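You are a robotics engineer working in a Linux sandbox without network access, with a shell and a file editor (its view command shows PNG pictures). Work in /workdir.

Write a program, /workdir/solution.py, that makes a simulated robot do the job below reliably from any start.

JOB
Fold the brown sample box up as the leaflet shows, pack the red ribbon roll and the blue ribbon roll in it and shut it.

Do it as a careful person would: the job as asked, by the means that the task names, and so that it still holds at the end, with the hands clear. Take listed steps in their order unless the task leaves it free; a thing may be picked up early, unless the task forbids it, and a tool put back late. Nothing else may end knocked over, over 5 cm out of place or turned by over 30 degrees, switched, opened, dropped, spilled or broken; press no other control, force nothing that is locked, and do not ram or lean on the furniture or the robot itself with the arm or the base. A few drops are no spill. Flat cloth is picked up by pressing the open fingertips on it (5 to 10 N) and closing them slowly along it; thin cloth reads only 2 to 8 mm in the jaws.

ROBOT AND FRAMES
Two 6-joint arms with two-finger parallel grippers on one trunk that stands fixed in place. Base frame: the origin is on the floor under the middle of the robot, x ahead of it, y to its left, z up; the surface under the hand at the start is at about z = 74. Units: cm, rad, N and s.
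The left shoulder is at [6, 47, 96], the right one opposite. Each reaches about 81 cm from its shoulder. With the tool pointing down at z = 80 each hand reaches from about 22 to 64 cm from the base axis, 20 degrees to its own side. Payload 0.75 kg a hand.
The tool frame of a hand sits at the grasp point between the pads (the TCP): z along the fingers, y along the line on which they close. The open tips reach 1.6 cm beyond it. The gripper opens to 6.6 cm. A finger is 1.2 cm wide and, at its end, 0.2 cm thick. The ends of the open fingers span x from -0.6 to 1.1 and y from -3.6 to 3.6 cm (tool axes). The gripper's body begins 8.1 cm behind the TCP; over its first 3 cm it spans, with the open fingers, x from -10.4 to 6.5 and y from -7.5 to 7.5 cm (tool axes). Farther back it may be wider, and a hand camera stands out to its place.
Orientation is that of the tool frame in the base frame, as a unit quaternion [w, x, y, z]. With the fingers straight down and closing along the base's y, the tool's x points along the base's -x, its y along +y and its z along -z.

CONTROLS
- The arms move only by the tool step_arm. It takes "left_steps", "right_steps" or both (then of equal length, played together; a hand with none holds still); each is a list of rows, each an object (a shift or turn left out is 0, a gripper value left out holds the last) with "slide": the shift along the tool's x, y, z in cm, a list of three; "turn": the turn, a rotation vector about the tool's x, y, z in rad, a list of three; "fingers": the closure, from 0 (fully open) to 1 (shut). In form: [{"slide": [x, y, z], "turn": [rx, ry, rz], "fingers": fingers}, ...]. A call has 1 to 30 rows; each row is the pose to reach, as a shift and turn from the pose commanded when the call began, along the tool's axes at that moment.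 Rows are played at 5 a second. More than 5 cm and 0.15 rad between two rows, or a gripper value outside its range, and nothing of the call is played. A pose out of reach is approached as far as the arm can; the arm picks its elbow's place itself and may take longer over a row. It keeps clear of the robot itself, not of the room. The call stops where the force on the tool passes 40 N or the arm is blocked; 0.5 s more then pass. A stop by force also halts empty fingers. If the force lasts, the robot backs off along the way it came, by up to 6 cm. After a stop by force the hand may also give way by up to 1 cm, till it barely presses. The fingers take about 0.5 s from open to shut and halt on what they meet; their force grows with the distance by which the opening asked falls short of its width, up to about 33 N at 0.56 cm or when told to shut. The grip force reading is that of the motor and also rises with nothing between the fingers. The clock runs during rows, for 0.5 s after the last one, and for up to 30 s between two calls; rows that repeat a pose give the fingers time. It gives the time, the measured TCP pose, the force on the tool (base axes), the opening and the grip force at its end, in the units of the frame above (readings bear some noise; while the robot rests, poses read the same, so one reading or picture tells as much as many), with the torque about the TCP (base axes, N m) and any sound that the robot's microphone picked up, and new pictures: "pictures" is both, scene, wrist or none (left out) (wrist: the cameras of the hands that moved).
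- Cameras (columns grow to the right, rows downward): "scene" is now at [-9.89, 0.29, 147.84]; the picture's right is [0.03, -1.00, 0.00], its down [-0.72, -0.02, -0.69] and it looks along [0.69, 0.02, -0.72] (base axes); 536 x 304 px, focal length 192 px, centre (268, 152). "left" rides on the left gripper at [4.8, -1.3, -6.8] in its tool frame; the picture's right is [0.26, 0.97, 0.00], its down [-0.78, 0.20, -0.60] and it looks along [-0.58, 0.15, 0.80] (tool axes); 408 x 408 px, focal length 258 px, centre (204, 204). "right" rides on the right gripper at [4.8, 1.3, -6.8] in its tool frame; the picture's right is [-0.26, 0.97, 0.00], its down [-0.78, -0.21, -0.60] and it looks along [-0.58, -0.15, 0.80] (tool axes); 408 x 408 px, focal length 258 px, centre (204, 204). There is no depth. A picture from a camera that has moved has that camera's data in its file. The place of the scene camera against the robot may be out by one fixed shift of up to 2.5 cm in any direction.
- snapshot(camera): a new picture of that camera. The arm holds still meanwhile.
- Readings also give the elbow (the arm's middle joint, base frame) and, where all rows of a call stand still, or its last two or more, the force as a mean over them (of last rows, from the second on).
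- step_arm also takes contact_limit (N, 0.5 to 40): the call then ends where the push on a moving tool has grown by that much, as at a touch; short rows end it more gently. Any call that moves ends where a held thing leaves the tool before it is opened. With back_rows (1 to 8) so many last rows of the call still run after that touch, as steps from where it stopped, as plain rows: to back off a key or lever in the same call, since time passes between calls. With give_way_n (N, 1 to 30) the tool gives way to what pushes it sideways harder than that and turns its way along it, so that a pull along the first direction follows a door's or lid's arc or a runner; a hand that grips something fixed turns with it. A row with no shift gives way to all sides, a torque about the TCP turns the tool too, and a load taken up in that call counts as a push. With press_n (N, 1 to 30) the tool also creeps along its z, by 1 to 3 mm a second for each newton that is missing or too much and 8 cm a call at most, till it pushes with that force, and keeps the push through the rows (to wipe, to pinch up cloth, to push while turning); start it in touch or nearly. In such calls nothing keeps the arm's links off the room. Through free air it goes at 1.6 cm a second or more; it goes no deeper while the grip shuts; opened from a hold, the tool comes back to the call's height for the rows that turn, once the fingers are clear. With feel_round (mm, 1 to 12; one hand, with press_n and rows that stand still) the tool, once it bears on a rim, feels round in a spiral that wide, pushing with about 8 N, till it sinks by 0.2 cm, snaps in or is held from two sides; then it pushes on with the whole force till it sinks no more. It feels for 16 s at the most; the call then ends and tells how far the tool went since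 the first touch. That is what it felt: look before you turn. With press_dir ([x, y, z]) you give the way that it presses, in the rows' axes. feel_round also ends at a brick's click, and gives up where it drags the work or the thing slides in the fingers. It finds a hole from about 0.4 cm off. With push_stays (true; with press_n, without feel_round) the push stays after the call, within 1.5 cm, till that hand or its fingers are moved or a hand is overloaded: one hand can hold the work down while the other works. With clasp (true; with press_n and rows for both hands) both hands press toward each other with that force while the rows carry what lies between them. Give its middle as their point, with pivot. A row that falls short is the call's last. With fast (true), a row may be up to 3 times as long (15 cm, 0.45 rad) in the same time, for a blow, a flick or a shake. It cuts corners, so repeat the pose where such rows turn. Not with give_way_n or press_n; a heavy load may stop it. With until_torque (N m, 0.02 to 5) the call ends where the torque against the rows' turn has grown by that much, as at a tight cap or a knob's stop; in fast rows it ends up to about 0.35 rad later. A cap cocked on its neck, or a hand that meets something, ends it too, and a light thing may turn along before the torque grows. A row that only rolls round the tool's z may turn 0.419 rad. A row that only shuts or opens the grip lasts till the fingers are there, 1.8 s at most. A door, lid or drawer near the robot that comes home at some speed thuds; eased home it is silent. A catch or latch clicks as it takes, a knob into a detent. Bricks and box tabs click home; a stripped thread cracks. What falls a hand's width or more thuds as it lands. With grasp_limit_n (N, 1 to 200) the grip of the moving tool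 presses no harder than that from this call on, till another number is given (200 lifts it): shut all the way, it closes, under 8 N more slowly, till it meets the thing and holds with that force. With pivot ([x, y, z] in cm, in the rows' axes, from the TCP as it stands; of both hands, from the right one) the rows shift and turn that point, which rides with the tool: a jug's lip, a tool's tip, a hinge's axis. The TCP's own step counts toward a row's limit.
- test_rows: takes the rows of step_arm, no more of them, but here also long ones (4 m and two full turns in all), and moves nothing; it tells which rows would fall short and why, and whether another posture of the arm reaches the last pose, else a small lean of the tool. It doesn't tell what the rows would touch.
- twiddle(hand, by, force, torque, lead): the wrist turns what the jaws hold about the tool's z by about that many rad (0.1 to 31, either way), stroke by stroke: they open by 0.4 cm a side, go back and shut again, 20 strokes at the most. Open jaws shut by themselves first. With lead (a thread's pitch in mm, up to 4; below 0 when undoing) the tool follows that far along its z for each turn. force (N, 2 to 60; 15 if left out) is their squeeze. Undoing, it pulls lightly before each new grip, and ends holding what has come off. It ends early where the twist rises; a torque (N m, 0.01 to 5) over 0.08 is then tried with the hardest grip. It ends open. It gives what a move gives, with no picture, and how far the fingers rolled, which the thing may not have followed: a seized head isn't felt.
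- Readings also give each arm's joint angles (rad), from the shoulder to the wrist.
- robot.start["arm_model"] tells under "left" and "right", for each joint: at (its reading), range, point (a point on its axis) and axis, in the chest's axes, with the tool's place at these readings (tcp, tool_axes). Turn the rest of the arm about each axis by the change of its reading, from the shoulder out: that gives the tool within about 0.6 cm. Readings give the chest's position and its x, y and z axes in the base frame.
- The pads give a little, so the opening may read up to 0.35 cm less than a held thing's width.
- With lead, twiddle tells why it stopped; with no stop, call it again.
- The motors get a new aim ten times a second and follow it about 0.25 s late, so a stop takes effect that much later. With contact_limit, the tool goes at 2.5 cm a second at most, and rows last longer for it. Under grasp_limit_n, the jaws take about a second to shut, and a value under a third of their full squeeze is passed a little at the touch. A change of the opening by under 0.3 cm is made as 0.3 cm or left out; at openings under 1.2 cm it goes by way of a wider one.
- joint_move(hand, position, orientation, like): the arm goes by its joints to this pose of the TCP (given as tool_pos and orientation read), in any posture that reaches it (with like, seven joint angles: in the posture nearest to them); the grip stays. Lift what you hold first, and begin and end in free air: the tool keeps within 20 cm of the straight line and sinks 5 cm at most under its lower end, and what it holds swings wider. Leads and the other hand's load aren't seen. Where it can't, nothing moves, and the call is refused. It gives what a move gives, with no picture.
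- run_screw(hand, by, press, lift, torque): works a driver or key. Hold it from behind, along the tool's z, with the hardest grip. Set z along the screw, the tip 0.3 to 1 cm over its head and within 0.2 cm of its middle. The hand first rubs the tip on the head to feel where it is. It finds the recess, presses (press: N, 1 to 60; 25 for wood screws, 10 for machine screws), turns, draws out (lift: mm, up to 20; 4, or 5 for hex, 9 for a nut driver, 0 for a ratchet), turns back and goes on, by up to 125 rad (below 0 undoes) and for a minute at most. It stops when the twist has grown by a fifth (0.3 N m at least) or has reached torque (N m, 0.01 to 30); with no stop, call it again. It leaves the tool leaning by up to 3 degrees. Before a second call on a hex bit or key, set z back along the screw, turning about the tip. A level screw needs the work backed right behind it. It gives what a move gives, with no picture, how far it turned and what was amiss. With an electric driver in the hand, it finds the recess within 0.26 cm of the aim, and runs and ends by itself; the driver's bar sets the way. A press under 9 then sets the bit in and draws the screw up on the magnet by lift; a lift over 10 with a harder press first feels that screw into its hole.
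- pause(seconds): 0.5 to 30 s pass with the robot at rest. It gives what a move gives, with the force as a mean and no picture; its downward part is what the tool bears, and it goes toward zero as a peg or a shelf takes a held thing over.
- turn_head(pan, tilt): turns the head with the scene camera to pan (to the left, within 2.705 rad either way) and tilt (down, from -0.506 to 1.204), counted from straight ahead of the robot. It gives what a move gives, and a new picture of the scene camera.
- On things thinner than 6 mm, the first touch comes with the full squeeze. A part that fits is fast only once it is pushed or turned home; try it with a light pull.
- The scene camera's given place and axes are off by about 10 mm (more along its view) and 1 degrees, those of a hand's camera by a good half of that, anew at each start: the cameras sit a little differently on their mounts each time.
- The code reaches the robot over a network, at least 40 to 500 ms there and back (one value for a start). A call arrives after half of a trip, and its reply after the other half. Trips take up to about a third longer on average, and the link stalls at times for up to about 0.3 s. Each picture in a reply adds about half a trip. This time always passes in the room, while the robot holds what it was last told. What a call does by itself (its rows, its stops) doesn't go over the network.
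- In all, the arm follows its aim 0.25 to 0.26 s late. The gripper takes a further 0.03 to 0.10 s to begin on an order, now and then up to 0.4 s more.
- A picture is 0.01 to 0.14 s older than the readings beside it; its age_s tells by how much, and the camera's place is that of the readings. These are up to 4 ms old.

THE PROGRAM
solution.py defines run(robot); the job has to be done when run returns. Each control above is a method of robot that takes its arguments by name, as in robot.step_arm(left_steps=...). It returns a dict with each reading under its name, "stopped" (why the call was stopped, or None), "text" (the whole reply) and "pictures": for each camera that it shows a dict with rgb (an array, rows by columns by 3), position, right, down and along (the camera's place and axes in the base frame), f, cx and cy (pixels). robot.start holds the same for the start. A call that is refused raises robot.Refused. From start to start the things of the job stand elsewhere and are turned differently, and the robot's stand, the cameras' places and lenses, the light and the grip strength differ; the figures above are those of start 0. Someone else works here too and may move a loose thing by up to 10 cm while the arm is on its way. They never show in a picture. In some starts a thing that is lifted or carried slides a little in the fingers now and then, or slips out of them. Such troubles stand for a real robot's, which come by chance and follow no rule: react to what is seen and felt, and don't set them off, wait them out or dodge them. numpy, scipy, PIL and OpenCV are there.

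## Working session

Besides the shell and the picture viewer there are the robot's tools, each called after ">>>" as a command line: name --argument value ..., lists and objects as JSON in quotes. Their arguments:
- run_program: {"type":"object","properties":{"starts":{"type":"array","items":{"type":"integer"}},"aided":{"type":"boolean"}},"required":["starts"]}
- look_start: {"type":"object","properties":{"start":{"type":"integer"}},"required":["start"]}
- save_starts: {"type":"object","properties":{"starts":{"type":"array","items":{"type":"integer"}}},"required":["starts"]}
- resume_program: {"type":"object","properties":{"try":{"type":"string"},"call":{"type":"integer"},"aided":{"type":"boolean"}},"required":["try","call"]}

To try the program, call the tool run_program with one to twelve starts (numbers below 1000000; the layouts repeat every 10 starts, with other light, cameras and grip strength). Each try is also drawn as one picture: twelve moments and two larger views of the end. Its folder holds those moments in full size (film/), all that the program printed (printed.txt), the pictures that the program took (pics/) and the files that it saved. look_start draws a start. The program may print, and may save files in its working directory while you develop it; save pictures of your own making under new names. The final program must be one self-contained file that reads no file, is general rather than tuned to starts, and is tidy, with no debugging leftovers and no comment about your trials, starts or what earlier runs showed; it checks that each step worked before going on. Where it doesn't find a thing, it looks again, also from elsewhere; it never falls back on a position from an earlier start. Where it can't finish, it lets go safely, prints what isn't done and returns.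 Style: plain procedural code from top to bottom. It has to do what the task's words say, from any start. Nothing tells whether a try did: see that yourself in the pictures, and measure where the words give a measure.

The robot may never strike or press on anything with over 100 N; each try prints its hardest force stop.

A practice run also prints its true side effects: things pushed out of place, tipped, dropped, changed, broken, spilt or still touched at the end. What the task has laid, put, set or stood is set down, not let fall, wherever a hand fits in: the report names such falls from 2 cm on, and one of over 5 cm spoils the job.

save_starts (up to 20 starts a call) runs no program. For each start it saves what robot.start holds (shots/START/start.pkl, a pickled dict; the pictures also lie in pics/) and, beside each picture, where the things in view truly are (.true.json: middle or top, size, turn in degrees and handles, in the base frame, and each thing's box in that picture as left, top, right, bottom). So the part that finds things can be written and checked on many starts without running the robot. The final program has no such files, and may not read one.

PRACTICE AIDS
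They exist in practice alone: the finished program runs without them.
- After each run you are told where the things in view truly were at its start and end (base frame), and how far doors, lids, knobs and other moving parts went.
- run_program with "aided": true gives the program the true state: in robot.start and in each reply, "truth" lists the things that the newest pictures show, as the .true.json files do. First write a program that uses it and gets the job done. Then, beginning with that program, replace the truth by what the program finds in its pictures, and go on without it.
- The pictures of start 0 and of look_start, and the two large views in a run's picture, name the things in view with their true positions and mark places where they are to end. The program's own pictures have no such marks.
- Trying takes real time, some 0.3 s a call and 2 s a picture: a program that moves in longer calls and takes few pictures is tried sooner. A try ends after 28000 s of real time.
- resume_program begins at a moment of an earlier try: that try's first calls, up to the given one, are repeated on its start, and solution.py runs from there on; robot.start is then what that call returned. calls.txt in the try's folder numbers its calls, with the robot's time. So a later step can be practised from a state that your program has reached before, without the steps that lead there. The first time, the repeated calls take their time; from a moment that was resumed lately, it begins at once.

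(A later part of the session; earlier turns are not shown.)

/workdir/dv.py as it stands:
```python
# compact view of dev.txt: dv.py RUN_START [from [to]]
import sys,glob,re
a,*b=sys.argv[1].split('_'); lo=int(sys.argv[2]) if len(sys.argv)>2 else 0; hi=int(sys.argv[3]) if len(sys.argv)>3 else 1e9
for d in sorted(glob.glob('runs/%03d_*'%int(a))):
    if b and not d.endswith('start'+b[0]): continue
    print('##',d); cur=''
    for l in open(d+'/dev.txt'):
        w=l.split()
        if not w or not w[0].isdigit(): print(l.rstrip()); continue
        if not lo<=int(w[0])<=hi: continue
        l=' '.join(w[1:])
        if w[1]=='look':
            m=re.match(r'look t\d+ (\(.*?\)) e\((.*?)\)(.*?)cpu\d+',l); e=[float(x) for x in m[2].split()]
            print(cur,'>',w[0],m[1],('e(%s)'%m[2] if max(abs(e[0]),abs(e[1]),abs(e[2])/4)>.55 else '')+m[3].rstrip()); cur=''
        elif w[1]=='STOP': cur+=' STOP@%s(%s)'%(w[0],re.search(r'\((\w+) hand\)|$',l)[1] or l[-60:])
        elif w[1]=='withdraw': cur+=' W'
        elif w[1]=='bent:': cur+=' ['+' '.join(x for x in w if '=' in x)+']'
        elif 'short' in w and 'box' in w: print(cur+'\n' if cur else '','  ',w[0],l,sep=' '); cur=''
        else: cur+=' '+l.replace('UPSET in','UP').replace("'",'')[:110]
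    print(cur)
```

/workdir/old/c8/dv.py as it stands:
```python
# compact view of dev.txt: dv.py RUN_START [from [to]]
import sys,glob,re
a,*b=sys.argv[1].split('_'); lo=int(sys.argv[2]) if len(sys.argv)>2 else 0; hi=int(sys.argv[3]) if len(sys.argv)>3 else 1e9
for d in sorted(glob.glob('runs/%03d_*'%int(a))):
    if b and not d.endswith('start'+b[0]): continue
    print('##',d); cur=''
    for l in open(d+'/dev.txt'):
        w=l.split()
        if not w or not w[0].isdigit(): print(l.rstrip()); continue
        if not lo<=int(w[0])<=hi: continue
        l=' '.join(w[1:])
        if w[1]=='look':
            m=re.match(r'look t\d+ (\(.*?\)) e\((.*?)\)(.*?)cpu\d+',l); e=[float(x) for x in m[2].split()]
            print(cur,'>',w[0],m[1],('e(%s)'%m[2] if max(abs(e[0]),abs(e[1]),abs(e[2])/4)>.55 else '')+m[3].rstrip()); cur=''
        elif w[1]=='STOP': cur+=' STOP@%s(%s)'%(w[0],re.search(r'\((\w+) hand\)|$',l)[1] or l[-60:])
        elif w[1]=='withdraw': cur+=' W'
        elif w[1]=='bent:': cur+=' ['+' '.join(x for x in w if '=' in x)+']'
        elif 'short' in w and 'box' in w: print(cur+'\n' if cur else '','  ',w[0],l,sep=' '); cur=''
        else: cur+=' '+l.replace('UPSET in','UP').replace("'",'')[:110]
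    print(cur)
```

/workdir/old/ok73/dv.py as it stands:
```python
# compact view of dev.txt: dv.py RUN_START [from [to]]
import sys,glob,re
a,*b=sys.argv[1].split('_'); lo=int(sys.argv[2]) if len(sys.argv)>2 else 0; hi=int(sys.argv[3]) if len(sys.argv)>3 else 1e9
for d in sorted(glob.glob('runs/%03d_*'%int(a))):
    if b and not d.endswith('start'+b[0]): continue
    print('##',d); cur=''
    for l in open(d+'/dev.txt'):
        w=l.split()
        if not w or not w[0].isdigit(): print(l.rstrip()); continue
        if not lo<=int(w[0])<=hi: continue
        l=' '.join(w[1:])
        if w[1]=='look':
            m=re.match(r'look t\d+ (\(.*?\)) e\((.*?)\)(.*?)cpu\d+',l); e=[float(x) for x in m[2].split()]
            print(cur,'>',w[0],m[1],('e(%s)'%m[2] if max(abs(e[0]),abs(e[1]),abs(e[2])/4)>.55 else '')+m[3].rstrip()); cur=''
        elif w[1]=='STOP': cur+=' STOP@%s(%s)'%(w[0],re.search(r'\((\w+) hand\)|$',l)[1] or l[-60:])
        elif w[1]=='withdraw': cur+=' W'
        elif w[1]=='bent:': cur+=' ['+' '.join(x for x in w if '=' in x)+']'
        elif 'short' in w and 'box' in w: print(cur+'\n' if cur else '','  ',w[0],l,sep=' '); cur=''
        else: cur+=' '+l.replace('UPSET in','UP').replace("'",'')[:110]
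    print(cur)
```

>>> run_program --starts '[20,21,22,23,24,25,26,27,28,29]' --aided true

```text
start 20: the program ran to its end; ended at 2067 s after 1139 calls; force stops 1, the hardest at 40 N; side effects: none; picture: runs/075_start20/film.png
truly, at the start (base frame, cm): brown sample box middle [32.7, -18.6, 74.1], turned 151.0 degrees; ribbon roll middle [52.2, 0.3, 74.9], turned -117.0 degrees; brown sample box inside top [32.6, -18.7, 74.3], turned 151.0 degrees; ribbon roll middle [56.9, -10.1, 74.9], turned -171.0 degrees; brown sample box inner wall middle [40.5, -4.4, 74.1], turned to 0.0 degrees (shut 90.0, open 0.0); brown sample box right front ear middle [29.0, -4.3, 74.1], turned to -0.0 degrees (shut 90.0, open 0.0); brown sample box wall top middle [39.2, -6.8, 74.1], turned to -0.0 degrees (shut 90.0, open 0.0); brown sample box front wall middle [37.8, -9.3, 74.1], turned to -0.0 degrees (shut 90.0, open 0.0); brown sample box right side middle [23.8, -13.7, 74.1], turned to -0.0 degrees (shut 90.0, open 0.0); brown sample box left front ear middle [46.7, -14.1, 74.1], turned to -0.0 degrees (shut 90.0, open 0.0); brown sample box left back ear middle [36.4, -32.7, 74.1], turned to 0.0 degrees (shut 90.0, open 0.0); brown sample box left side middle [41.5, -23.5, 74.1], turned to -0.0 degrees (shut 90.0, open 0.0); brown sample box back wall middle [27.5, -27.9, 74.1], turned to -0.0 degrees (shut 90.0, open 0.0); brown sample box left lid wing middle [30.5, -41.4, 74.1], turned to 0.0 degrees (shut 90.0, open 0.0); box leaflet middle [60.8, -47.5, 87.3], turned -147.0 degrees; brown sample box lid middle [22.7, -36.7, 74.1], turned to 0.0 degrees (shut 90.0, open 0.0)
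truly, at the end (base frame, cm): brown sample box middle [45.7, -1.7, 74.2], turned 171.0 degrees; ribbon roll middle [59.8, 22.6, 74.9], turned -55.0 degrees; brown sample box inside top [45.7, -1.9, 74.3], turned 171.0 degrees; ribbon roll middle [62.7, -21.3, 74.9], turned 162.0 degrees; brown sample box lid flap middle [41.3, -30.2, 76.1], turned to 76.1 degrees (shut 90.0, open 0.0); brown sample box right lid wing middle [35.6, -21.4, 76.0], turned to 96.0 degrees (shut 90.0, open 0.0); brown sample box lid middle [42.5, -22.2, 74.1], turned to 0.1 degrees (shut 90.0, open 0.0); brown sample box left lid wing middle [49.5, -23.6, 76.0], turned to 92.2 degrees (shut 90.0, open 0.0); box leaflet middle [60.8, -47.5, 87.3], turned -147.0 degrees; brown sample box right front ear middle [42.2, 6.8, 76.6], turned to 89.6 degrees (shut 90.0, open 0.0); brown sample box wall top middle [46.9, 6.0, 79.0], turned to 91.1 degrees (shut 90.0, open 0.0); brown sample box right back ear middle [39.5, -9.3, 76.6], turned to 77.1 degrees (shut 90.0, open 0.0); brown sample box front wall middle [46.9, 6.4, 76.6], turned to 89.4 degrees (shut 90.0, open 0.0); brown sample box inner wall middle [46.8, 5.7, 76.6], turned to 88.1 degrees (shut 90.0, open 0.0); brown sample box back wall middle [44.1, -12.2, 74.2], turned to -0.1 degrees (shut 90.0, open 0.0); brown sample box left back ear middle [49.3, -10.8, 76.6], turned to 78.1 degrees (shut 90.0, open 0.0)
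truly, parts that move: brown sample box inner wall turns from 90 (shut) to 0 (open) degrees: 0 at the start, -0.8 to 122.1 on the way, 88.1 at the end; brown sample box right front ear turns from 90 (shut) to 0 (open) degrees: -0 at the start, -21.1 to 161.9 on the way, 89.6 at the end; brown sample box wall top turns from 90 (shut) to 0 (open) degrees: -0 at the start, -4.2 to 93.3 on the way, 91.1 at the end; brown sample box front wall turns from 90 (shut) to 0 (open) degrees: -0 at the start, -0.3 to 93.4 on the way, 89.4 at the end; brown sample box right side turns from 90 (shut) to 0 (open) degrees: -0 at the start, -0 to 143.9 on the way, 89.3 at the end; brown sample box left front ear turns from 90 (shut) to 0 (open) degrees: -0 at the start, -10.9 to 160.1 on the way, 89.6 at the end; brown sample box left back ear turns from 90 (shut) to 0 (open) degrees: 0 at the start, -10.9 to 153.4 on the way, 78.1 at the end; brown sample box left side turns from 90 (shut) to 0 (open) degrees: -0 at the start, -0 to 139.8 on the way, 89.3 at the end
Stopped: the back wall is not folded - not done: fold back wall, pack rolls, shut box

start 21: the program ran to its end; ended at 2166 s after 1162 calls; force stops 0; side effects: none; picture: runs/075_start21/film.png
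truly, at the start (base frame, cm): brown sample box middle [45.9, 4.0, 74.1], turned -178.0 degrees; ribbon roll middle [35.3, 30.0, 74.9], turned -91.0 degrees; brown sample box inside top [45.9, 3.8, 74.3], turned -178.0 degrees; ribbon roll middle [47.2, 32.2, 74.9], turned -73.0 degrees; brown sample box right back ear middle [36.3, -7.0, 74.1], turned to 0.0 degrees (shut 90.0, open 0.0); brown sample box right side middle [35.8, 3.5, 74.1], turned to -0.0 degrees (shut 90.0, open 0.0); brown sample box back wall middle [46.4, -6.7, 74.1], turned to -0.0 degrees (shut 90.0, open 0.0); brown sample box right lid wing middle [37.7, -17.5, 74.1], turned to 0.0 degrees (shut 90.0, open 0.0); brown sample box right front ear middle [35.4, 14.3, 74.1], turned to -0.0 degrees (shut 90.0, open 0.0); brown sample box lid middle [46.8, -16.8, 74.1], turned to 0.0 degrees (shut 90.0, open 0.0); brown sample box front wall middle [45.5, 14.6, 74.1], turned to -0.0 degrees (shut 90.0, open 0.0); brown sample box left back ear middle [56.5, -6.2, 74.1], turned to 0.0 degrees (shut 90.0, open 0.0); brown sample box left side middle [56.0, 4.4, 74.1], turned to -0.0 degrees (shut 90.0, open 0.0); brown sample box wall top middle [45.4, 17.4, 74.1], turned to -0.0 degrees (shut 90.0, open 0.0); brown sample box inner wall middle [45.3, 20.1, 74.1], turned to 0.0 degrees (shut 90.0, open 0.0); brown sample box left lid wing middle [55.9, -16.7, 74.1], turned to 0.0 degrees (shut 90.0, open 0.0)
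truly, at the end (base frame, cm): brown sample box middle [44.5, 2.4, 74.1], turned 173.0 degrees; brown sample box wall top middle [45.4, 10.2, 79.1], turned to 82.5 degrees (shut 90.0, open 0.0); brown sample box front wall middle [45.4, 10.5, 76.6], turned to 89.5 degrees (shut 90.0, open 0.0); brown sample box inner wall middle [45.4, 9.8, 76.7], turned to 96.6 degrees (shut 90.0, open 0.0); brown sample box lid flap middle [45.3, 9.3, 76.9], turned to 86.6 degrees (shut 90.0, open 0.0); brown sample box right side middle [36.9, 3.2, 76.6], turned to 89.3 degrees (shut 90.0, open 0.0); brown sample box right lid wing middle [37.6, 2.7, 77.1], turned to 97.2 degrees (shut 90.0, open 0.0); brown sample box lid middle [44.4, 1.7, 79.0], turned to 93.1 degrees (shut 90.0, open 0.0); brown sample box back wall middle [43.6, -5.9, 76.6], turned to 87.5 degrees (shut 90.0, open 0.0); brown sample box left side middle [52.1, 1.5, 76.6], turned to 89.3 degrees (shut 90.0, open 0.0)
truly, parts that move: brown sample box right back ear turns from 90 (shut) to 0 (open) degrees: 0 at the start, -27.7 to 154 on the way, 89.6 at the end; brown sample box right side turns from 90 (shut) to 0 (open) degrees: -0 at the start, -0 to 146.3 on the way, 89.3 at the end; brown sample box back wall turns from 90 (shut) to 0 (open) degrees: -0 at the start, -1.8 to 90.5 on the way, 87.5 at the end; brown sample box right lid wing turns from 90 (shut) to 0 (open) degrees: 0 at the start, 0 to 169.8 on the way, 97.2 at the end; brown sample box right front ear turns from 90 (shut) to 0 (open) degrees: -0 at the start, -27.8 to 167.3 on the way, 89.6 at the end; brown sample box lid turns from 90 (shut) to 0 (open) degrees: 0 at the start, -0.7 to 93.1 on the way, 93.1 at the end; brown sample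 box front wall turns from 90 (shut) to 0 (open) degrees: -0 at the start, -0.2 to 91.9 on the way, 89.5 at the end; brown sample box left back ear turns from 90 (shut) to 0 (open) degrees: 0 at the start, -19.2 to 152.9 on the way, 89.6 at the end
The box is folded, packed and shut.

start 22: the program ran to its end; ended at 1955 s after 1277 calls; force stops 2, the hardest at 42 N; side effects: none; picture: runs/075_start22/film.png
truly, at the start (base frame, cm): brown sample box middle [46.4, 2.5, 74.1], turned 176.0 degrees; ribbon roll middle [32.7, 29.4, 74.9], turned -111.0 degrees; brown sample box inside top [46.4, 2.3, 74.3], turned 176.0 degrees; ribbon roll middle [57.8, 28.4, 74.9], turned -101.0 degrees; brown sample box inner wall middle [47.6, 18.6, 74.1], turned to 0.0 degrees (shut 90.0, open 0.0); brown sample box right side middle [36.3, 3.3, 74.1], turned to -0.0 degrees (shut 90.0, open 0.0); brown sample box right back ear middle [35.5, -7.3, 74.1], turned to 0.0 degrees (shut 90.0, open 0.0); brown sample box right front ear middle [37.2, 14.0, 74.1], turned to -0.0 degrees (shut 90.0, open 0.0); brown sample box wall top middle [47.4, 15.9, 74.1], turned to -0.0 degrees (shut 90.0, open 0.0); brown sample box front wall middle [47.2, 13.1, 74.1], turned to -0.0 degrees (shut 90.0, open 0.0); brown sample box right lid wing middle [35.7, -17.8, 74.1], turned to 0.0 degrees (shut 90.0, open 0.0); brown sample box back wall middle [45.6, -8.1, 74.1], turned to -0.0 degrees (shut 90.0, open 0.0); brown sample box left front ear middle [57.3, 12.4, 74.1], turned to -0.0 degrees (shut 90.0, open 0.0); brown sample box lid middle [44.8, -18.2, 74.1], turned to 0.0 degrees (shut 90.0, open 0.0); brown sample box left side middle [56.5, 1.7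, 74.1], turned to -0.0 degrees (shut 90.0, open 0.0); brown sample box left back ear middle [55.7, -8.8, 74.1], turned to 0.0 degrees (shut 90.0, open 0.0)
truly, at the end (base frame, cm): brown sample box middle [41.2, 30.4, 74.1], turned -177.0 degrees; ribbon roll middle [44.8, 32.2, 75.2], turned -94.0 degrees; brown sample box inside top [41.2, 30.3, 74.3], turned -177.0 degrees; ribbon roll middle [37.3, 31.6, 75.2], turned 66.0 degrees; brown sample box lid flap middle [41.6, 20.1, 95.0], turned to -8.4 degrees (shut 90.0, open 0.0); brown sample box right lid wing middle [34.2, 21.1, 85.6], turned to 83.7 degrees (shut 90.0, open 0.0); brown sample box lid middle [41.7, 19.6, 85.4], turned to 47.1 degrees (shut 90.0, open 0.0); brown sample box right side middle [33.5, 30.1, 76.6], turned to 88.6 degrees (shut 90.0, open 0.0); brown sample box wall top middle [40.8, 38.3, 79.1], turned to 77.0 degrees (shut 90.0, open 0.0); brown sample box left lid wing middle [49.0, 21.8, 85.6], turned to 83.6 degrees (shut 90.0, open 0.0); brown sample box right back ear middle [36.6, 22.2, 76.7], turned to 85.6 degrees (shut 90.0, open 0.0); brown sample box inner wall middle [40.8, 37.9, 76.8], turned to 101.9 degrees (shut 90.0, open 0.0); brown sample box front wall middle [40.8, 38.6, 76.6], turned to 89.6 degrees (shut 90.0, open 0.0); brown sample box back wall middle [41.6, 20.6, 76.0], turned to 47.5 degrees (shut 90.0, open 0.0); brown sample box left side middle [48.9, 30.8, 76.6], turned to 88.6 degrees (shut 90.0, open 0.0); brown sample box left back ear middle [46.5, 22.6, 76.7], turned to 85.6 degrees (shut 90.0, open 0.0)
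truly, parts that move: brown sample box inner wall turns from 90 (shut) to 0 (open) degrees: 0 at the start, -0.4 to 122 on the way, 101.9 at the end; brown sample box right side turns from 90 (shut) to 0 (open) degrees: -0 at the start, -0 to 143.2 on the way, 88.6 at the end; brown sample box right back ear turns from 90 (shut) to 0 (open) degrees: 0 at the start, -19.3 to 152 on the way, 85.6 at the end; brown sample box right front ear turns from 90 (shut) to 0 (open) degrees: -0 at the start, -19.3 to 168.1 on the way, 89.6 at the end; brown sample box wall top turns from 90 (shut) to 0 (open) degrees: -0 at the start, -3.5 to 91.9 on the way, 77 at the end; brown sample box front wall turns from 90 (shut) to 0 (open) degrees: -0 at the start, -0.8 to 93.4 on the way, 89.6 at the end; brown sample box right lid wing turns from 90 (shut) to 0 (open) degrees: 0 at the start, 0 to 169.2 on the way, 83.7 at the end; brown sample box back wall turns from 90 (shut) to 0 (open) degrees: -0 at the start, -1.3 to 90.5 on the way, 47.5 at the end
Stopped: the lid is not shut - not done: shut box

start 23: the program ran to its end; ended at 1826 s after 1111 calls; force stops 1, the hardest at 40 N; side effects: none; picture: runs/075_start23/film.png
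truly, at the start (base frame, cm): brown sample box middle [41.5, 4.2, 74.1], turned 144.0 degrees; ribbon roll middle [35.3, 28.0, 74.9], turned -72.0 degrees; brown sample box inside top [41.4, 4.1, 74.3], turned 144.0 degrees; ribbon roll middle [50.6, 28.4, 74.9], turned -91.0 degrees; brown sample box back wall middle [35.2, -4.4, 74.1], turned to -0.0 degrees (shut 90.0, open 0.0); brown sample box right back ear middle [27.1, 1.6, 74.1], turned to 0.0 degrees (shut 90.0, open 0.0); brown sample box right side middle [33.3, 10.2, 74.1], turned to -0.0 degrees (shut 90.0, open 0.0); brown sample box left back ear middle [43.4, -10.3, 74.1], turned to 0.0 degrees (shut 90.0, open 0.0); brown sample box lid middle [29.3, -12.6, 74.1], turned to 0.0 degrees (shut 90.0, open 0.0); brown sample box left side middle [49.7, -1.8, 74.1], turned to -0.0 degrees (shut 90.0, open 0.0); brown sample box right lid wing middle [21.7, -7.5, 74.1], turned to 0.0 degrees (shut 90.0, open 0.0); brown sample box front wall middle [47.7, 12.8, 74.1], turned to -0.0 degrees (shut 90.0, open 0.0); brown sample box left lid wing middle [36.4, -18.2, 74.1], turned to 0.0 degrees (shut 90.0, open 0.0); brown sample box right front ear middle [39.7, 18.8, 74.1], turned to -0.0 degrees (shut 90.0, open 0.0); brown sample box wall top middle [49.4, 15.0, 74.1], turned to -0.0 degrees (shut 90.0, open 0.0); brown sample box left front ear middle [56.0, 6.9, 74.1], turned to -0.0 degrees (shut 90.0, open 0.0)
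truly, at the end (base frame, cm): brown sample box middle [42.0, 12.7, 74.1], turned -175.0 degrees; brown sample box wall top middle [41.3, 20.5, 79.1], turned to 80.6 degrees (shut 90.0, open 0.0); brown sample box front wall middle [41.3, 20.9, 76.6], turned to 89.5 degrees (shut 90.0, open 0.0); brown sample box inner wall middle [41.3, 20.1, 76.7], turned to 98.5 degrees (shut 90.0, open 0.0); brown sample box lid flap middle [41.4, 19.7, 76.9], turned to 86.5 degrees (shut 90.0, open 0.0); brown sample box right lid wing middle [35.0, 11.7, 77.1], turned to 94.3 degrees (shut 90.0, open 0.0); brown sample box right side middle [34.4, 12.0, 76.6], turned to 89.4 degrees (shut 90.0, open 0.0); brown sample box lid middle [42.1, 12.0, 79.0], turned to 93.2 degrees (shut 90.0, open 0.0); brown sample box left side middle [49.6, 13.4, 76.6], turned to 89.4 degrees (shut 90.0, open 0.0); brown sample box right back ear middle [37.8, 4.5, 76.6], turned to 89.6 degrees (shut 90.0, open 0.0); brown sample box back wall middle [42.7, 4.5, 76.6], turned to 87.5 degrees (shut 90.0, open 0.0)
truly, parts that move: brown sample box back wall turns from 90 (shut) to 0 (open) degrees: -0 at the start, -1.3 to 90.5 on the way, 87.5 at the end; brown sample box right back ear turns from 90 (shut) to 0 (open) degrees: 0 at the start, -23.8 to 153.2 on the way, 89.6 at the end; brown sample box right side turns from 90 (shut) to 0 (open) degrees: -0 at the start, -0 to 144.9 on the way, 89.4 at the end; brown sample box left back ear turns from 90 (shut) to 0 (open) degrees: 0 at the start, -16.5 to 153.3 on the way, 89.6 at the end; brown sample box lid turns from 90 (shut) to 0 (open) degrees: 0 at the start, -0.5 to 93.2 on the way, 93.2 at the end; brown sample box left side turns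 from 90 (shut) to 0 (open) degrees: -0 at the start, -0 to 142.2 on the way, 89.4 at the end; brown sample box right lid wing turns from 90 (shut) to 0 (open) degrees: 0 at the start, 0 to 166.2 on the way, 94.3 at the end; brown sample box front wall turns from 90 (shut) to 0 (open) degrees: -0 at the start, -0.2 to 92.5 on the way, 89.5 at the end
The box is folded, packed and shut.

start 24: the program ran to its end; ended at 1828 s after 1186 calls; force stops 5, the hardest at 40 N; side effects: none; picture: runs/075_start24/film.png
truly, at the start (base frame, cm): brown sample box middle [43.5, 1.9, 74.1], turned -166.0 degrees; ribbon roll middle [35.5, 33.8, 74.9], turned -105.0 degrees; brown sample box inside top [43.5, 1.7, 74.3], turned -166.0 degrees; ribbon roll middle [50.9, 31.0, 74.9], turned -119.0 degrees; brown sample box right side middle [33.7, -0.7, 74.1], turned to -0.0 degrees (shut 90.0, open 0.0); brown sample box right back ear middle [36.3, -10.9, 74.1], turned to 0.0 degrees (shut 90.0, open 0.0); brown sample box back wall middle [46.1, -8.4, 74.1], turned to -0.0 degrees (shut 90.0, open 0.0); brown sample box right front ear middle [31.0, 9.8, 74.1], turned to -0.0 degrees (shut 90.0, open 0.0); brown sample box front wall middle [40.8, 12.2, 74.1], turned to -0.0 degrees (shut 90.0, open 0.0); brown sample box right lid wing middle [39.9, -20.8, 74.1], turned to 0.0 degrees (shut 90.0, open 0.0); brown sample box wall top middle [40.1, 14.9, 74.1], turned to -0.0 degrees (shut 90.0, open 0.0); brown sample box left side middle [53.3, 4.4, 74.1], turned to -0.0 degrees (shut 90.0, open 0.0); brown sample box lid middle [48.6, -18.2, 74.1], turned to 0.0 degrees (shut 90.0, open 0.0); brown sample box inner wall middle [39.4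, 17.5, 74.1], turned to 0.0 degrees (shut 90.0, open 0.0); brown sample box left back ear middle [55.9, -5.9, 74.1], turned to 0.0 degrees (shut 90.0, open 0.0); brown sample box left front ear middle [50.6, 14.8, 74.1], turned to -0.0 degrees (shut 90.0, open 0.0)
truly, at the end (base frame, cm): brown sample box wall top middle [44.4, 24.3, 79.1], turned to 78.9 degrees (shut 90.0, open 0.0); brown sample box front wall middle [44.4, 24.6, 76.6], turned to 89.5 degrees (shut 90.0, open 0.0); brown sample box inner wall middle [44.4, 23.9, 76.8], turned to 100.1 degrees (shut 90.0, open 0.0); brown sample box lid flap middle [44.4, 23.4, 76.7], turned to 86.0 degrees (shut 90.0, open 0.0); brown sample box right side middle [36.6, 16.5, 76.6], turned to 89.5 degrees (shut 90.0, open 0.0); brown sample box right lid wing middle [37.2, 16.1, 77.0], turned to 93.8 degrees (shut 90.0, open 0.0); brown sample box lid middle [44.3, 15.7, 78.9], turned to 93.8 degrees (shut 90.0, open 0.0); brown sample box left side middle [52.0, 16.3, 76.6], turned to 89.5 degrees (shut 90.0, open 0.0); brown sample box back wall middle [44.2, 8.2, 76.6], turned to 87.6 degrees (shut 90.0, open 0.0)
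truly, parts that move: brown sample box right side turns from 90 (shut) to 0 (open) degrees: -0 at the start, -0 to 144.3 on the way, 89.5 at the end; brown sample box right back ear turns from 90 (shut) to 0 (open) degrees: 0 at the start, -21.9 to 154.6 on the way, 89.7 at the end; brown sample box back wall turns from 90 (shut) to 0 (open) degrees: -0 at the start, -1.3 to 90.5 on the way, 87.6 at the end; brown sample box right front ear turns from 90 (shut) to 0 (open) degrees: -0 at the start, -22 to 166.4 on the way, 89.9 at the end; brown sample box front wall turns from 90 (shut) to 0 (open) degrees: -0 at the start, -0.9 to 92.5 on the way, 89.5 at the end; brown sample box right lid wing turns from 90 (shut) to 0 (open) degrees: 0 at the start, 0 to 167.6 on the way, 93.8 at the end; brown sample box wall top turns from 90 (shut) to 0 (open) degrees: -0 at the start, -3.4 to 92 on the way, 78.9 at the end; brown sample box left side turns from 90 (shut) to 0 (open) degrees: -0 at the start, -0 to 140.3 on the way, 89.5 at the end
The box is folded, packed and shut.

start 25: the program ran to its end; ended at 1765 s after 1156 calls; force stops 2, the hardest at 40 N; side effects: none; picture: runs/075_start25/film.png
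truly, at the start (base frame, cm): brown sample box middle [46.3, -1.4, 74.1], turned -168.0 degrees; ribbon roll middle [42.6, 33.2, 74.9], turned -101.0 degrees; brown sample box inside top [46.4, -1.6, 74.3], turned -168.0 degrees; ribbon roll middle [51.7, 28.6, 74.9], turned -58.0 degrees; brown sample box right side middle [36.4, -3.6, 74.1], turned to -0.0 degrees (shut 90.0, open 0.0); brown sample box right back ear middle [38.7, -13.9, 74.1], turned to 0.0 degrees (shut 90.0, open 0.0); brown sample box back wall middle [48.6, -11.8, 74.1], turned to -0.0 degrees (shut 90.0, open 0.0); brown sample box right front ear middle [34.2, 6.9, 74.1], turned to -0.0 degrees (shut 90.0, open 0.0); brown sample box right lid wing middle [41.9, -23.9, 74.1], turned to 0.0 degrees (shut 90.0, open 0.0); brown sample box front wall middle [44.1, 8.9, 74.1], turned to -0.0 degrees (shut 90.0, open 0.0); brown sample box inner wall middle [42.9, 14.4, 74.1], turned to 0.0 degrees (shut 90.0, open 0.0); brown sample box wall top middle [43.5, 11.7, 74.1], turned to -0.0 degrees (shut 90.0, open 0.0); brown sample box lid middle [50.7, -21.7, 74.1], turned to 0.0 degrees (shut 90.0, open 0.0); brown sample box left side middle [56.2, 0.7, 74.1], turned to -0.0 degrees (shut 90.0, open 0.0); brown sample box left back ear middle [58.4, -9.6, 74.1], turned to 0.0 degrees (shut 90.0, open 0.0); brown sample box left front ear middle [53.9, 11.2, 74.1], turned to -0.0 degrees (shut 90.0, open 0.0)
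truly, at the end (base frame, cm): brown sample box wall top middle [48.1, 14.1, 79.1], turned to 77.6 degrees (shut 90.0, open 0.0); brown sample box front wall middle [48.1, 14.4, 76.6], turned to 89.6 degrees (shut 90.0, open 0.0); brown sample box inner wall middle [48.0, 13.7, 76.8], turned to 101.4 degrees (shut 90.0, open 0.0); brown sample box lid flap middle [48.0, 13.3, 76.7], turned to 86.1 degrees (shut 90.0, open 0.0); brown sample box right side middle [39.6, 7.2, 76.6], turned to 89.4 degrees (shut 90.0, open 0.0); brown sample box right lid wing middle [40.1, 6.7, 77.0], turned to 94.5 degrees (shut 90.0, open 0.0); brown sample box lid middle [47.1, 5.6, 78.9], turned to 93.6 degrees (shut 90.0, open 0.0); brown sample box left side middle [54.8, 5.4, 76.6], turned to 89.4 degrees (shut 90.0, open 0.0); brown sample box back wall middle [46.3, -1.9, 76.6], turned to 87.5 degrees (shut 90.0, open 0.0)
truly, parts that move: brown sample box right side turns from 90 (shut) to 0 (open) degrees: -0 at the start, -0 to 147 on the way, 89.4 at the end; brown sample box right back ear turns from 90 (shut) to 0 (open) degrees: 0 at the start, -28.2 to 150 on the way, 89.8 at the end; brown sample box back wall turns from 90 (shut) to 0 (open) degrees: -0 at the start, -0.8 to 90.5 on the way, 87.5 at the end; brown sample box right front ear turns from 90 (shut) to 0 (open) degrees: -0 at the start, -28.2 to 164.7 on the way, 89.6 at the end; brown sample box right lid wing turns from 90 (shut) to 0 (open) degrees: 0 at the start, 0 to 169.2 on the way, 94.5 at the end; brown sample box front wall turns from 90 (shut) to 0 (open) degrees: -0 at the start, -1.2 to 92.7 on the way, 89.6 at the end; brown sample box inner wall turns from 90 (shut) to 0 (open) degrees: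 0 at the start, -0.4 to 123.1 on the way, 101.4 at the end; brown sample box wall top turns from 90 (shut) to 0 (open) degrees: -0 at the start, -3.5 to 91.9 on the way, 77.6 at the end
The box is folded, packed and shut.

start 26: the program ran to its end; ended at 1921 s after 1288 calls; force stops 4, the hardest at 51 N; side effects: wj box on the floor; wj roll red on the floor; wj roll blue on the floor; picture: runs/075_start26/film.png
truly, at the start (base frame, cm): brown sample box middle [41.6, -20.1, 74.1], turned 130.0 degrees; ribbon roll middle [46.8, 2.8, 74.9], turned -171.0 degrees; brown sample box inside top [41.5, -20.2, 74.3], turned 130.0 degrees; ribbon roll middle [61.0, -5.5, 74.9], turned -121.0 degrees; brown sample box back wall middle [33.5, -27.0, 74.1], turned to -0.0 degrees (shut 90.0, open 0.0); brown sample box right back ear middle [27.0, -19.2, 74.1], turned to 0.0 degrees (shut 90.0, open 0.0); brown sample box right side middle [35.0, -12.4, 74.1], turned to -0.0 degrees (shut 90.0, open 0.0); brown sample box left back ear middle [40.1, -34.6, 74.1], turned to 0.0 degrees (shut 90.0, open 0.0); brown sample box left side middle [48.1, -27.8, 74.1], turned to -0.0 degrees (shut 90.0, open 0.0); brown sample box lid middle [25.8, -33.5, 74.1], turned to 0.0 degrees (shut 90.0, open 0.0); brown sample box right lid wing middle [19.7, -26.8, 74.1], turned to 0.0 degrees (shut 90.0, open 0.0); brown sample box front wall middle [49.7, -13.2, 74.1], turned to -0.0 degrees (shut 90.0, open 0.0); brown sample box left lid wing middle [31.5, -40.6, 74.1], turned to 0.0 degrees (shut 90.0, open 0.0); brown sample box right front ear middle [43.2, -5.4, 74.1], turned to -0.0 degrees (shut 90.0, open 0.0); brown sample box wall top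 middle [51.8, -11.4, 74.1], turned to -0.0 degrees (shut 90.0, open 0.0); brown sample box left front ear middle [56.3, -20.8, 74.1], turned to -0.0 degrees (shut 90.0, open 0.0)
truly, at the end (base frame, cm): 
truly, parts that move: brown sample box back wall turns from 90 (shut) to 0 (open) degrees: -0 at the start, -1.4 to 87.1 on the way, 77.8 at the end; brown sample box right back ear turns from 90 (shut) to 0 (open) degrees: 0 at the start, -25.4 to 153.7 on the way, 89.2 at the end; brown sample box right side turns from 90 (shut) to 0 (open) degrees: -0 at the start, -0 to 145.6 on the way, 91.6 at the end; brown sample box left back ear turns from 90 (shut) to 0 (open) degrees: 0 at the start, -27.9 to 152.4 on the way, 89.2 at the end; brown sample box left side turns from 90 (shut) to 0 (open) degrees: -0 at the start, -0 to 146.9 on the way, 91.5 at the end; brown sample box lid turns from 90 (shut) to 0 (open) degrees: 0 at the start, -0.5 to 88.9 on the way, 59 at the end; brown sample box right lid wing turns from 90 (shut) to 0 (open) degrees: 0 at the start, 0 to 172 on the way, 102.4 at the end; brown sample box front wall turns from 90 (shut) to 0 (open) degrees: -0 at the start, -0.3 to 92.3 on the way, 89.6 at the end
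  return _methods._mean(a, axis=axis, dtype=dtype,
  ret = ret.dtype.type(ret / rcount)
Stopped: the box is not to be seen - not done: shut box

start 27: the program ran to its end; ended at 1979 s after 1300 calls; force stops 2, the hardest at 41 N; side effects: wj roll blue on the floor; picture: runs/075_start27/film.png
truly, at the start (base frame, cm): brown sample box middle [44.5, -2.0, 74.1], turned -150.0 degrees; ribbon roll middle [39.6, 32.3, 74.9], turned -113.0 degrees; brown sample box inside top [44.6, -2.1, 74.3], turned -150.0 degrees; ribbon roll middle [56.7, 32.9, 74.9], turned -120.0 degrees; brown sample box right front ear middle [30.4, 2.2, 74.1], turned to -0.0 degrees (shut 90.0, open 0.0); brown sample box right side middle [35.8, -7.1, 74.1], turned to -0.0 degrees (shut 90.0, open 0.0); brown sample box front wall middle [39.2, 7.2, 74.1], turned to -0.0 degrees (shut 90.0, open 0.0); brown sample box right back ear middle [41.1, -16.2, 74.1], turned to 0.0 degrees (shut 90.0, open 0.0); brown sample box wall top middle [37.8, 9.6, 74.1], turned to -0.0 degrees (shut 90.0, open 0.0); brown sample box inner wall middle [36.4, 12.0, 74.1], turned to 0.0 degrees (shut 90.0, open 0.0); brown sample box left front ear middle [47.9, 12.4, 74.1], turned to -0.0 degrees (shut 90.0, open 0.0); brown sample box back wall middle [49.9, -11.2, 74.1], turned to -0.0 degrees (shut 90.0, open 0.0); brown sample box left side middle [53.3, 3.1, 74.1], turned to -0.0 degrees (shut 90.0, open 0.0); brown sample box right lid wing middle [47.3, -24.8, 74.1], turned to 0.0 degrees (shut 90.0, open 0.0); brown sample box left back ear middle [58.6, -6.0, 74.1], turned to 0.0 degrees (shut 90.0, open 0.0); brown sample box lid middle [55.0, -19.9, 74.1], turned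 to 0.0 degrees (shut 90.0, open 0.0)
truly, at the end (base frame, cm): brown sample box middle [39.4, -19.1, 82.0], turned 65.0 degrees; ribbon roll middle [26.1, -24.3, 74.9], turned 95.0 degrees; brown sample box inside top [39.5, -19.3, 82.0], turned 65.0 degrees; brown sample box left lid wing middle [42.6, -33.3, 88.9], turned to 87.7 degrees (shut 90.0, open 0.0); brown sample box left side middle [38.2, -21.6, 89.6], turned to 89.0 degrees (shut 90.0, open 0.0); brown sample box lid flap middle [39.0, -41.6, 81.3], turned to 18.3 degrees (shut 90.0, open 0.0); brown sample box lid middle [44.5, -33.7, 81.6], turned to 50.1 degrees (shut 90.0, open 0.0); brown sample box inner wall middle [31.5, -18.4, 81.9], turned to 100.9 degrees (shut 90.0, open 0.0); brown sample box front wall middle [30.9, -17.9, 81.9], turned to 89.6 degrees (shut 90.0, open 0.0); brown sample box back wall middle [47.6, -24.8, 81.9], turned to 46.1 degrees (shut 90.0, open 0.0); brown sample box right lid wing middle [42.8, -32.8, 74.4], turned to 88.8 degrees (shut 90.0, open 0.0)
truly, parts that move: brown sample box right front ear turns from 90 (shut) to 0 (open) degrees: -0 at the start, -11 to 165 on the way, 89.6 at the end; brown sample box right side turns from 90 (shut) to 0 (open) degrees: -0 at the start, -0 to 139.9 on the way, 89.6 at the end; brown sample box front wall turns from 90 (shut) to 0 (open) degrees: -0 at the start, -0.2 to 94.5 on the way, 89.6 at the end; brown sample box right back ear turns from 90 (shut) to 0 (open) degrees: 0 at the start, -11 to 154 on the way, 85.9 at the end; brown sample box wall top turns from 90 (shut) to 0 (open) degrees: -0 at the start, -3.4 to 92.4 on the way, 78.2 at the end; brown sample box inner wall turns from 90 (shut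) to 0 (open) degrees: 0 at the start, -0.1 to 122.9 on the way, 100.9 at the end; brown sample box left front ear turns from 90 (shut) to 0 (open) degrees: -0 at the start, -14.7 to 161.7 on the way, 89.6 at the end; brown sample box back wall turns from 90 (shut) to 0 (open) degrees: -0 at the start, -0.9 to 87.3 on the way, 46.1 at the end
Stopped: the box is not to be seen - not done: shut box

start 28: the program ran to its end; ended at 2087 s after 1144 calls; force stops 0; side effects: none; picture: runs/075_start28/film.png
truly, at the start (base frame, cm): brown sample box middle [41.0, 6.5, 74.1], turned 152.0 degrees; ribbon roll middle [36.6, 31.9, 74.9], turned -87.0 degrees; brown sample box inside top [41.0, 6.4, 74.3], turned 152.0 degrees; ribbon roll middle [45.5, 30.8, 74.9], turned -114.0 degrees; brown sample box right front ear middle [37.1, 20.7, 74.1], turned to -0.0 degrees (shut 90.0, open 0.0); brown sample box inner wall middle [48.6, 20.8, 74.1], turned to 0.0 degrees (shut 90.0, open 0.0); brown sample box wall top middle [47.3, 18.4, 74.1], turned to -0.0 degrees (shut 90.0, open 0.0); brown sample box front wall middle [46.0, 15.9, 74.1], turned to -0.0 degrees (shut 90.0, open 0.0); brown sample box right side middle [32.1, 11.2, 74.1], turned to -0.0 degrees (shut 90.0, open 0.0); brown sample box left front ear middle [55.0, 11.3, 74.1], turned to -0.0 degrees (shut 90.0, open 0.0); brown sample box right back ear middle [27.2, 1.9, 74.1], turned to 0.0 degrees (shut 90.0, open 0.0); brown sample box left side middle [50.0, 1.8, 74.1], turned to -0.0 degrees (shut 90.0, open 0.0); brown sample box back wall middle [36.1, -2.9, 74.1], turned to -0.0 degrees (shut 90.0, open 0.0); brown sample box lid flap middle [26.8, -20.3, 74.1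], turned to 0.0 degrees (shut 90.0, open 0.0)
truly, at the end (base frame, cm): brown sample box middle [38.0, 9.5, 74.1], turned -177.0 degrees; brown sample box wall top middle [37.6, 17.3, 79.1], turned to 79.7 degrees (shut 90.0, open 0.0); brown sample box front wall middle [37.5, 17.7, 76.6], turned to 89.5 degrees (shut 90.0, open 0.0); brown sample box inner wall middle [37.6, 17.0, 76.8], turned to 99.4 degrees (shut 90.0, open 0.0); brown sample box lid flap middle [37.6, 16.5, 76.6], turned to 85.5 degrees (shut 90.0, open 0.0); brown sample box lid middle [38.0, 8.8, 78.8], turned to 94.2 degrees (shut 90.0, open 0.0); brown sample box right side middle [30.3, 9.1, 76.6], turned to 89.6 degrees (shut 90.0, open 0.0); brown sample box left side middle [45.6, 9.9, 76.6], turned to 89.6 degrees (shut 90.0, open 0.0); brown sample box back wall middle [38.4, 1.2, 76.6], turned to 87.6 degrees (shut 90.0, open 0.0)
truly, parts that move: brown sample box right front ear turns from 90 (shut) to 0 (open) degrees: -0 at the start, -20 to 163.6 on the way, 89.6 at the end; brown sample box inner wall turns from 90 (shut) to 0 (open) degrees: 0 at the start, -0.1 to 124.7 on the way, 99.4 at the end; brown sample box wall top turns from 90 (shut) to 0 (open) degrees: -0 at the start, -3.3 to 90.2 on the way, 79.7 at the end; brown sample box front wall turns from 90 (shut) to 0 (open) degrees: -0 at the start, -0.5 to 92.7 on the way, 89.5 at the end; brown sample box right side turns from 90 (shut) to 0 (open) degrees: -0 at the start, -0 to 143.5 on the way, 89.6 at the end; brown sample box left front ear turns from 90 (shut) to 0 (open) degrees: -0 at the start, -14.7 to 159.4 on the way, 89.9 at the end; brown sample box right back ear turns from 90 (shut) to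 0 (open) degrees: 0 at the start, -19.9 to 153.3 on the way, 89.7 at the end; brown sample box left side turns from 90 (shut) to 0 (open) degrees: -0 at the start, -0 to 141.6 on the way, 89.6 at the end
The box is folded, packed and shut.

start 29: the program ran to its end; ended at 2261 s after 1212 calls; force stops 2, the hardest at 40 N; side effects: none; picture: runs/075_start29/film.png
truly, at the start (base frame, cm): brown sample box middle [39.8, 1.6, 74.1], turned 152.0 degrees; ribbon roll middle [46.2, 28.6, 74.9], turned -93.0 degrees; brown sample box inside top [39.7, 1.5, 74.3], turned 152.0 degrees; ribbon roll middle [58.6, 27.8, 74.9], turned -54.0 degrees; brown sample box back wall middle [34.7, -7.7, 74.1], turned to -0.0 degrees (shut 90.0, open 0.0); brown sample box right back ear middle [25.9, -2.8, 74.1], turned to 0.0 degrees (shut 90.0, open 0.0); brown sample box left back ear middle [43.6, -12.5, 74.1], turned to 0.0 degrees (shut 90.0, open 0.0); brown sample box right side middle [30.9, 6.5, 74.1], turned to -0.0 degrees (shut 90.0, open 0.0); brown sample box lid middle [29.9, -16.6, 74.1], turned to 0.0 degrees (shut 90.0, open 0.0); brown sample box left side middle [48.7, -3.2, 74.1], turned to -0.0 degrees (shut 90.0, open 0.0); brown sample box right lid wing middle [21.8, -12.5, 74.1], turned to 0.0 degrees (shut 90.0, open 0.0); brown sample box left lid wing middle [37.7, -21.2, 74.1], turned to 0.0 degrees (shut 90.0, open 0.0); brown sample box front wall middle [44.9, 11.0, 74.1], turned to -0.0 degrees (shut 90.0, open 0.0); brown sample box right front ear middle [36.0, 15.9, 74.1], turned to -0.0 degrees (shut 90.0, open 0.0); brown sample box wall top middle [46.2, 13.4, 74.1], turned to -0.0 degrees (shut 90.0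, open 0.0); brown sample box lid flap middle [25.3, -25.1, 74.1], turned to 0.0 degrees (shut 90.0, open 0.0)
truly, at the end (base frame, cm): brown sample box middle [43.7, 13.7, 74.1], turned -176.0 degrees; brown sample box wall top middle [43.1, 21.6, 79.1], turned to 84.2 degrees (shut 90.0, open 0.0); brown sample box front wall middle [43.1, 21.9, 76.6], turned to 89.4 degrees (shut 90.0, open 0.0); brown sample box inner wall middle [43.2, 21.2, 76.7], turned to 94.9 degrees (shut 90.0, open 0.0); brown sample box lid flap middle [43.2, 20.7, 76.8], turned to 86.3 degrees (shut 90.0, open 0.0); brown sample box right side middle [36.0, 13.2, 76.6], turned to 89.4 degrees (shut 90.0, open 0.0); brown sample box right lid wing middle [36.8, 12.8, 77.0], turned to 96.9 degrees (shut 90.0, open 0.0); brown sample box lid middle [43.7, 13.0, 78.9], turned to 93.5 degrees (shut 90.0, open 0.0); brown sample box left side middle [51.3, 14.3, 76.6], turned to 89.4 degrees (shut 90.0, open 0.0); brown sample box right back ear middle [39.3, 5.6, 76.6], turned to 89.5 degrees (shut 90.0, open 0.0); brown sample box back wall middle [44.3, 5.5, 76.6], turned to 87.5 degrees (shut 90.0, open 0.0)
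truly, parts that move: brown sample box back wall turns from 90 (shut) to 0 (open) degrees: -0 at the start, -1.3 to 90.5 on the way, 87.5 at the end; brown sample box right back ear turns from 90 (shut) to 0 (open) degrees: 0 at the start, -20.2 to 151.9 on the way, 89.5 at the end; brown sample box left back ear turns from 90 (shut) to 0 (open) degrees: 0 at the start, -21.3 to 153.9 on the way, 89.5 at the end; brown sample box right side turns from 90 (shut) to 0 (open) degrees: -0 at the start, -0 to 143.6 on the way, 89.4 at the end; brown sample box lid turns from 90 (shut) to 0 (open) degrees: 0 at the start, -0.5 to 93.5 on the way, 93.5 at the end; brown sample box left side turns from 90 (shut) to 0 (open) degrees: -0 at the start, -0 to 144 on the way, 89.4 at the end; brown sample box right lid wing turns from 90 (shut) to 0 (open) degrees: 0 at the start, 0 to 169.6 on the way, 96.9 at the end; brown sample box left lid wing turns from 90 (shut) to 0 (open) degrees: 0 at the start, 0 to 168.8 on the way, 97.5 at the end
The box is folded, packed and shut.
```

```bash
cd /workdir; mkdir -p old/r75 && cp lib.py motion.py box.py see.py look.py steps.py front.py lid.py pack.py main.py hook.py old/r75/; f(){ python dv.py 75_$1 | sed -E 's/ (WT|IW|LBE|RBE|LW|RW)=[-0-9\/]+//g; s/e\([-0-9. ]+\)//' | cut -c1-230; }; f 20 | tail -9; for s in 22 26 27; do echo "== $s"; f $s | grep -A20 "lift_lid" ; done
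```

```text
 lift_lid carry [46. -2. 2.97] > 1084 (45.9 -1.8 171)  FL=63/76
 score -1.0 margin -1.0 left UP lift_lid [arrange:1219, feasible:2164, feasible:1094] W > 1088 (45.8 -1.8 171)  FL=63/76
 raise_back_wall carry [46. -2. 2.97] > 1101 (45.8 -2.1 171)  FL=63/76
 score -1.0 margin -1.0 left UP raise_back_wall [arrange:1219, feasible:2164, feasible:1094] W > 1105 (45.7 -2.0 171)  FL=63/76
 raise_back_wall carry [46. -2. 2.97] > 1118 (45.8 -1.9 170)  FL=63/76
 score -1.0 margin -1.0 left UP raise_back_wall [arrange:1219, feasible:2164, feasible:1094] W > 1122 (45.8 -1.9 171)  FL=63/76
 raise_back_wall carry [46. -2. 2.97] > 1135 (45.7 -1.9 171)  FL=63/76
 score -1.0 margin -1.0 left UP raise_back_wall [arrange:1219, feasible:2164, feasible:1094] W > 1139 (45.7 -1.9 171)  FL=63/76
 W end real 1167
== 22
 lift_lid > 1041 (43.5 3.6 179) 
 > 1057 (43.8 3.4 180)  BW=16/19 LID=19/16 FL=47/49
 raise_back_wall > 1076 (43.5 4.6 182)  BW=27/28 LID=30/28 FL=51/49
 move_roll red > 1101 (43.4 4.6 182) 
 move_roll blue > 1125 (43.4 4.6 182) 
 shut_lid STOP@1138(right) UP shut_lid [strive:2172, strive:322, play:260] W > 1149 (43.8 10.9 183)  BW=31/32 FL=43/50
 shut_lid > 1192 (43.1 21.3 183)  BW=38/34 LID=28/32 FL=53/54
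 shut_lid > 1236 (42.7 22.7 183)  BW=50/50 LID=52/54 FL=22/3
 shut_lid > 1277 (40.3 31.7 184)  BW=53/48 LID=41/47 FL=3/-8
 W end real 1147
== 26
 lift_lid carry [42. -1. 2.97] > 1086 (41.8 -1.0 171)  FL=64/78
 > 1097 (42.3 -2.2 171)  FL=68
 > 1113 (42.4 -2.6 170)  BW=21/19 LID=10/15 FL=51/50
 raise_back_wall > 1131 (42.0 -1.2 171)  BW=25/24 LID=20/24
 move_roll red > 1155 (42.0 -1.2 171)  LID=20/24
 move_roll blue > 1181 (42.0 -1.2 171) 
 shut_lid STOP@1193(right) UP shut_lid [strive:2172, strive:322, play:260] W > 1204 (43.4 5.7 172)  BW=24/31 LID=39/31 FL=27/50
 shut_lid UP shut_lid [g:2140, shut_lid:1817, press_home:1829] W HEARD thud, thud W W W W W W end real 1149
== 27
 lift_lid > 1118 (46.8 1.7 175) 
 > 1134 (47.0 1.2 174)  BW=16/20 LID=21/17 FL=44/48
 raise_back_wall > 1153 (46.7 2.5 176)  BW=26/28 LID=29/28 FL=43/48
 move_roll red > 1177 (46.7 2.5 176) 
 move_roll blue > 1201 (46.7 2.5 176) 
 shut_lid score 0.4 margin 0.4 left UP shut_lid [shut_lid:1809, follow:268, command:206] W > 1228 (47.5 8.9 173)  BW=33/34 FL=39/48
 shut_lid UP shut_lid [g:2140, shut_lid:1817, press_home:1829] W W HEARD thud, thud W W W W W end real 1181
```

```bash
cd /workdir && f(){ python dv.py 75_$1 | sed -E 's/ (WT|IW|LBE|RBE|LW|RW)=[-0-9\/]+//g; s/e\([-0-9. ]+\)//' | cut -c1-200; }; for s in 21 23 24 25 28 29; do echo "== $s"; f $s | grep  "shut_lid\|press_lid\| UP \|STOP" ; done
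```

```text
== 21
 shut_lid > 1162 (44.8 2.8 174)  BW=87/88 LID=90/93 FL=117/87
== 23
 stroke left side STOP@226(right) UP stroke [stroke:1346, nudge:279, play:260] W > 234 (37.6 0.9 163)  LS=24
 shut_lid > 1068 (42.5 12.1 185)  BW=47/46 LID=22/24 FL=60/63
 shut_lid > 1111 (42.2 12.6 185)  BW=91/88 LID=88/93 FL=58/86
== 24
 calibrated miss 0.23 [ 0.4 0.6 -0.8 0.9 -1.3 -0.1] [-1.1 -0.1 0.4 0.8 0.2 -1.8] stroke right side STOP@82(left) UP stroke [slide:303, nudge:279, play:260] W > 90 (45.4 0.8 193) 
 stroke left side STOP@203(left) UP stroke [stroke:1346, nudge:279, play:260] W > 211 (41.2 -0.7 206)  LS=14/14
 stroke left side STOP@245(left) UP stroke [slide:303, nudge:279, play:260] W > 252 (40.5 0.1 205) 
 stroke left side STOP@296(left) UP stroke [stroke:1346, nudge:279, play:260] W > 304 (36.0 -1.8 205)  LS=57/60
 stroke lid flap STOP@892(right) UP stroke [slide:303, nudge:279, play:260] W > 899 (43.6 -0.6 179) 
 move_roll red UP move_roll [g:2140, move_roll:1907] W > 1058 (46.2 6.0 173) 
 shut_lid > 1146 (44.7 15.3 179)  BW=45/46 FL=58/64
 shut_lid > 1186 (44.7 16.1 179)  BW=85/88 LID=93/94 FL=59/86
== 25
 stroke left side STOP@250(left) UP stroke [stroke:1346, nudge:279, play:260] W > 257 (39.1 0.3 202)  LS=14/14
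 STOP@834(right) UP stroke [stroke:1346, nudge:279, play:260] W > 842 (40.7 0.5 183) 
 shut_lid > 1156 (47.7 5.7 173)  BW=86/88 LID=92/94 FL=118/86
== 28
 shut_lid > 1102 (38.0 8.9 183)  BW=48 LID=22/25 FL=56/60
 shut_lid > 1144 (37.7 9.8 184)  BW=87/88 LID=92/94 FL=118/86
== 29
 stroke right side STOP@275(right) UP stroke [slide:303, nudge:279, play:260] W > 282 (39.9 -0.9 150)  RS=18/23
 stroke right side STOP@294(right) UP stroke [slide:303, nudge:279, play:260] W > 302 (41.3 -0.4 151)  RS=18/23
 shut_lid > 1171 (43.8 13.3 186)  BW=33/47 LID=41/24 FL=12/65
 shut_lid > 1212 (43.6 14.5 185)  BW=86/88 LID=92/94 FL=56/86
```

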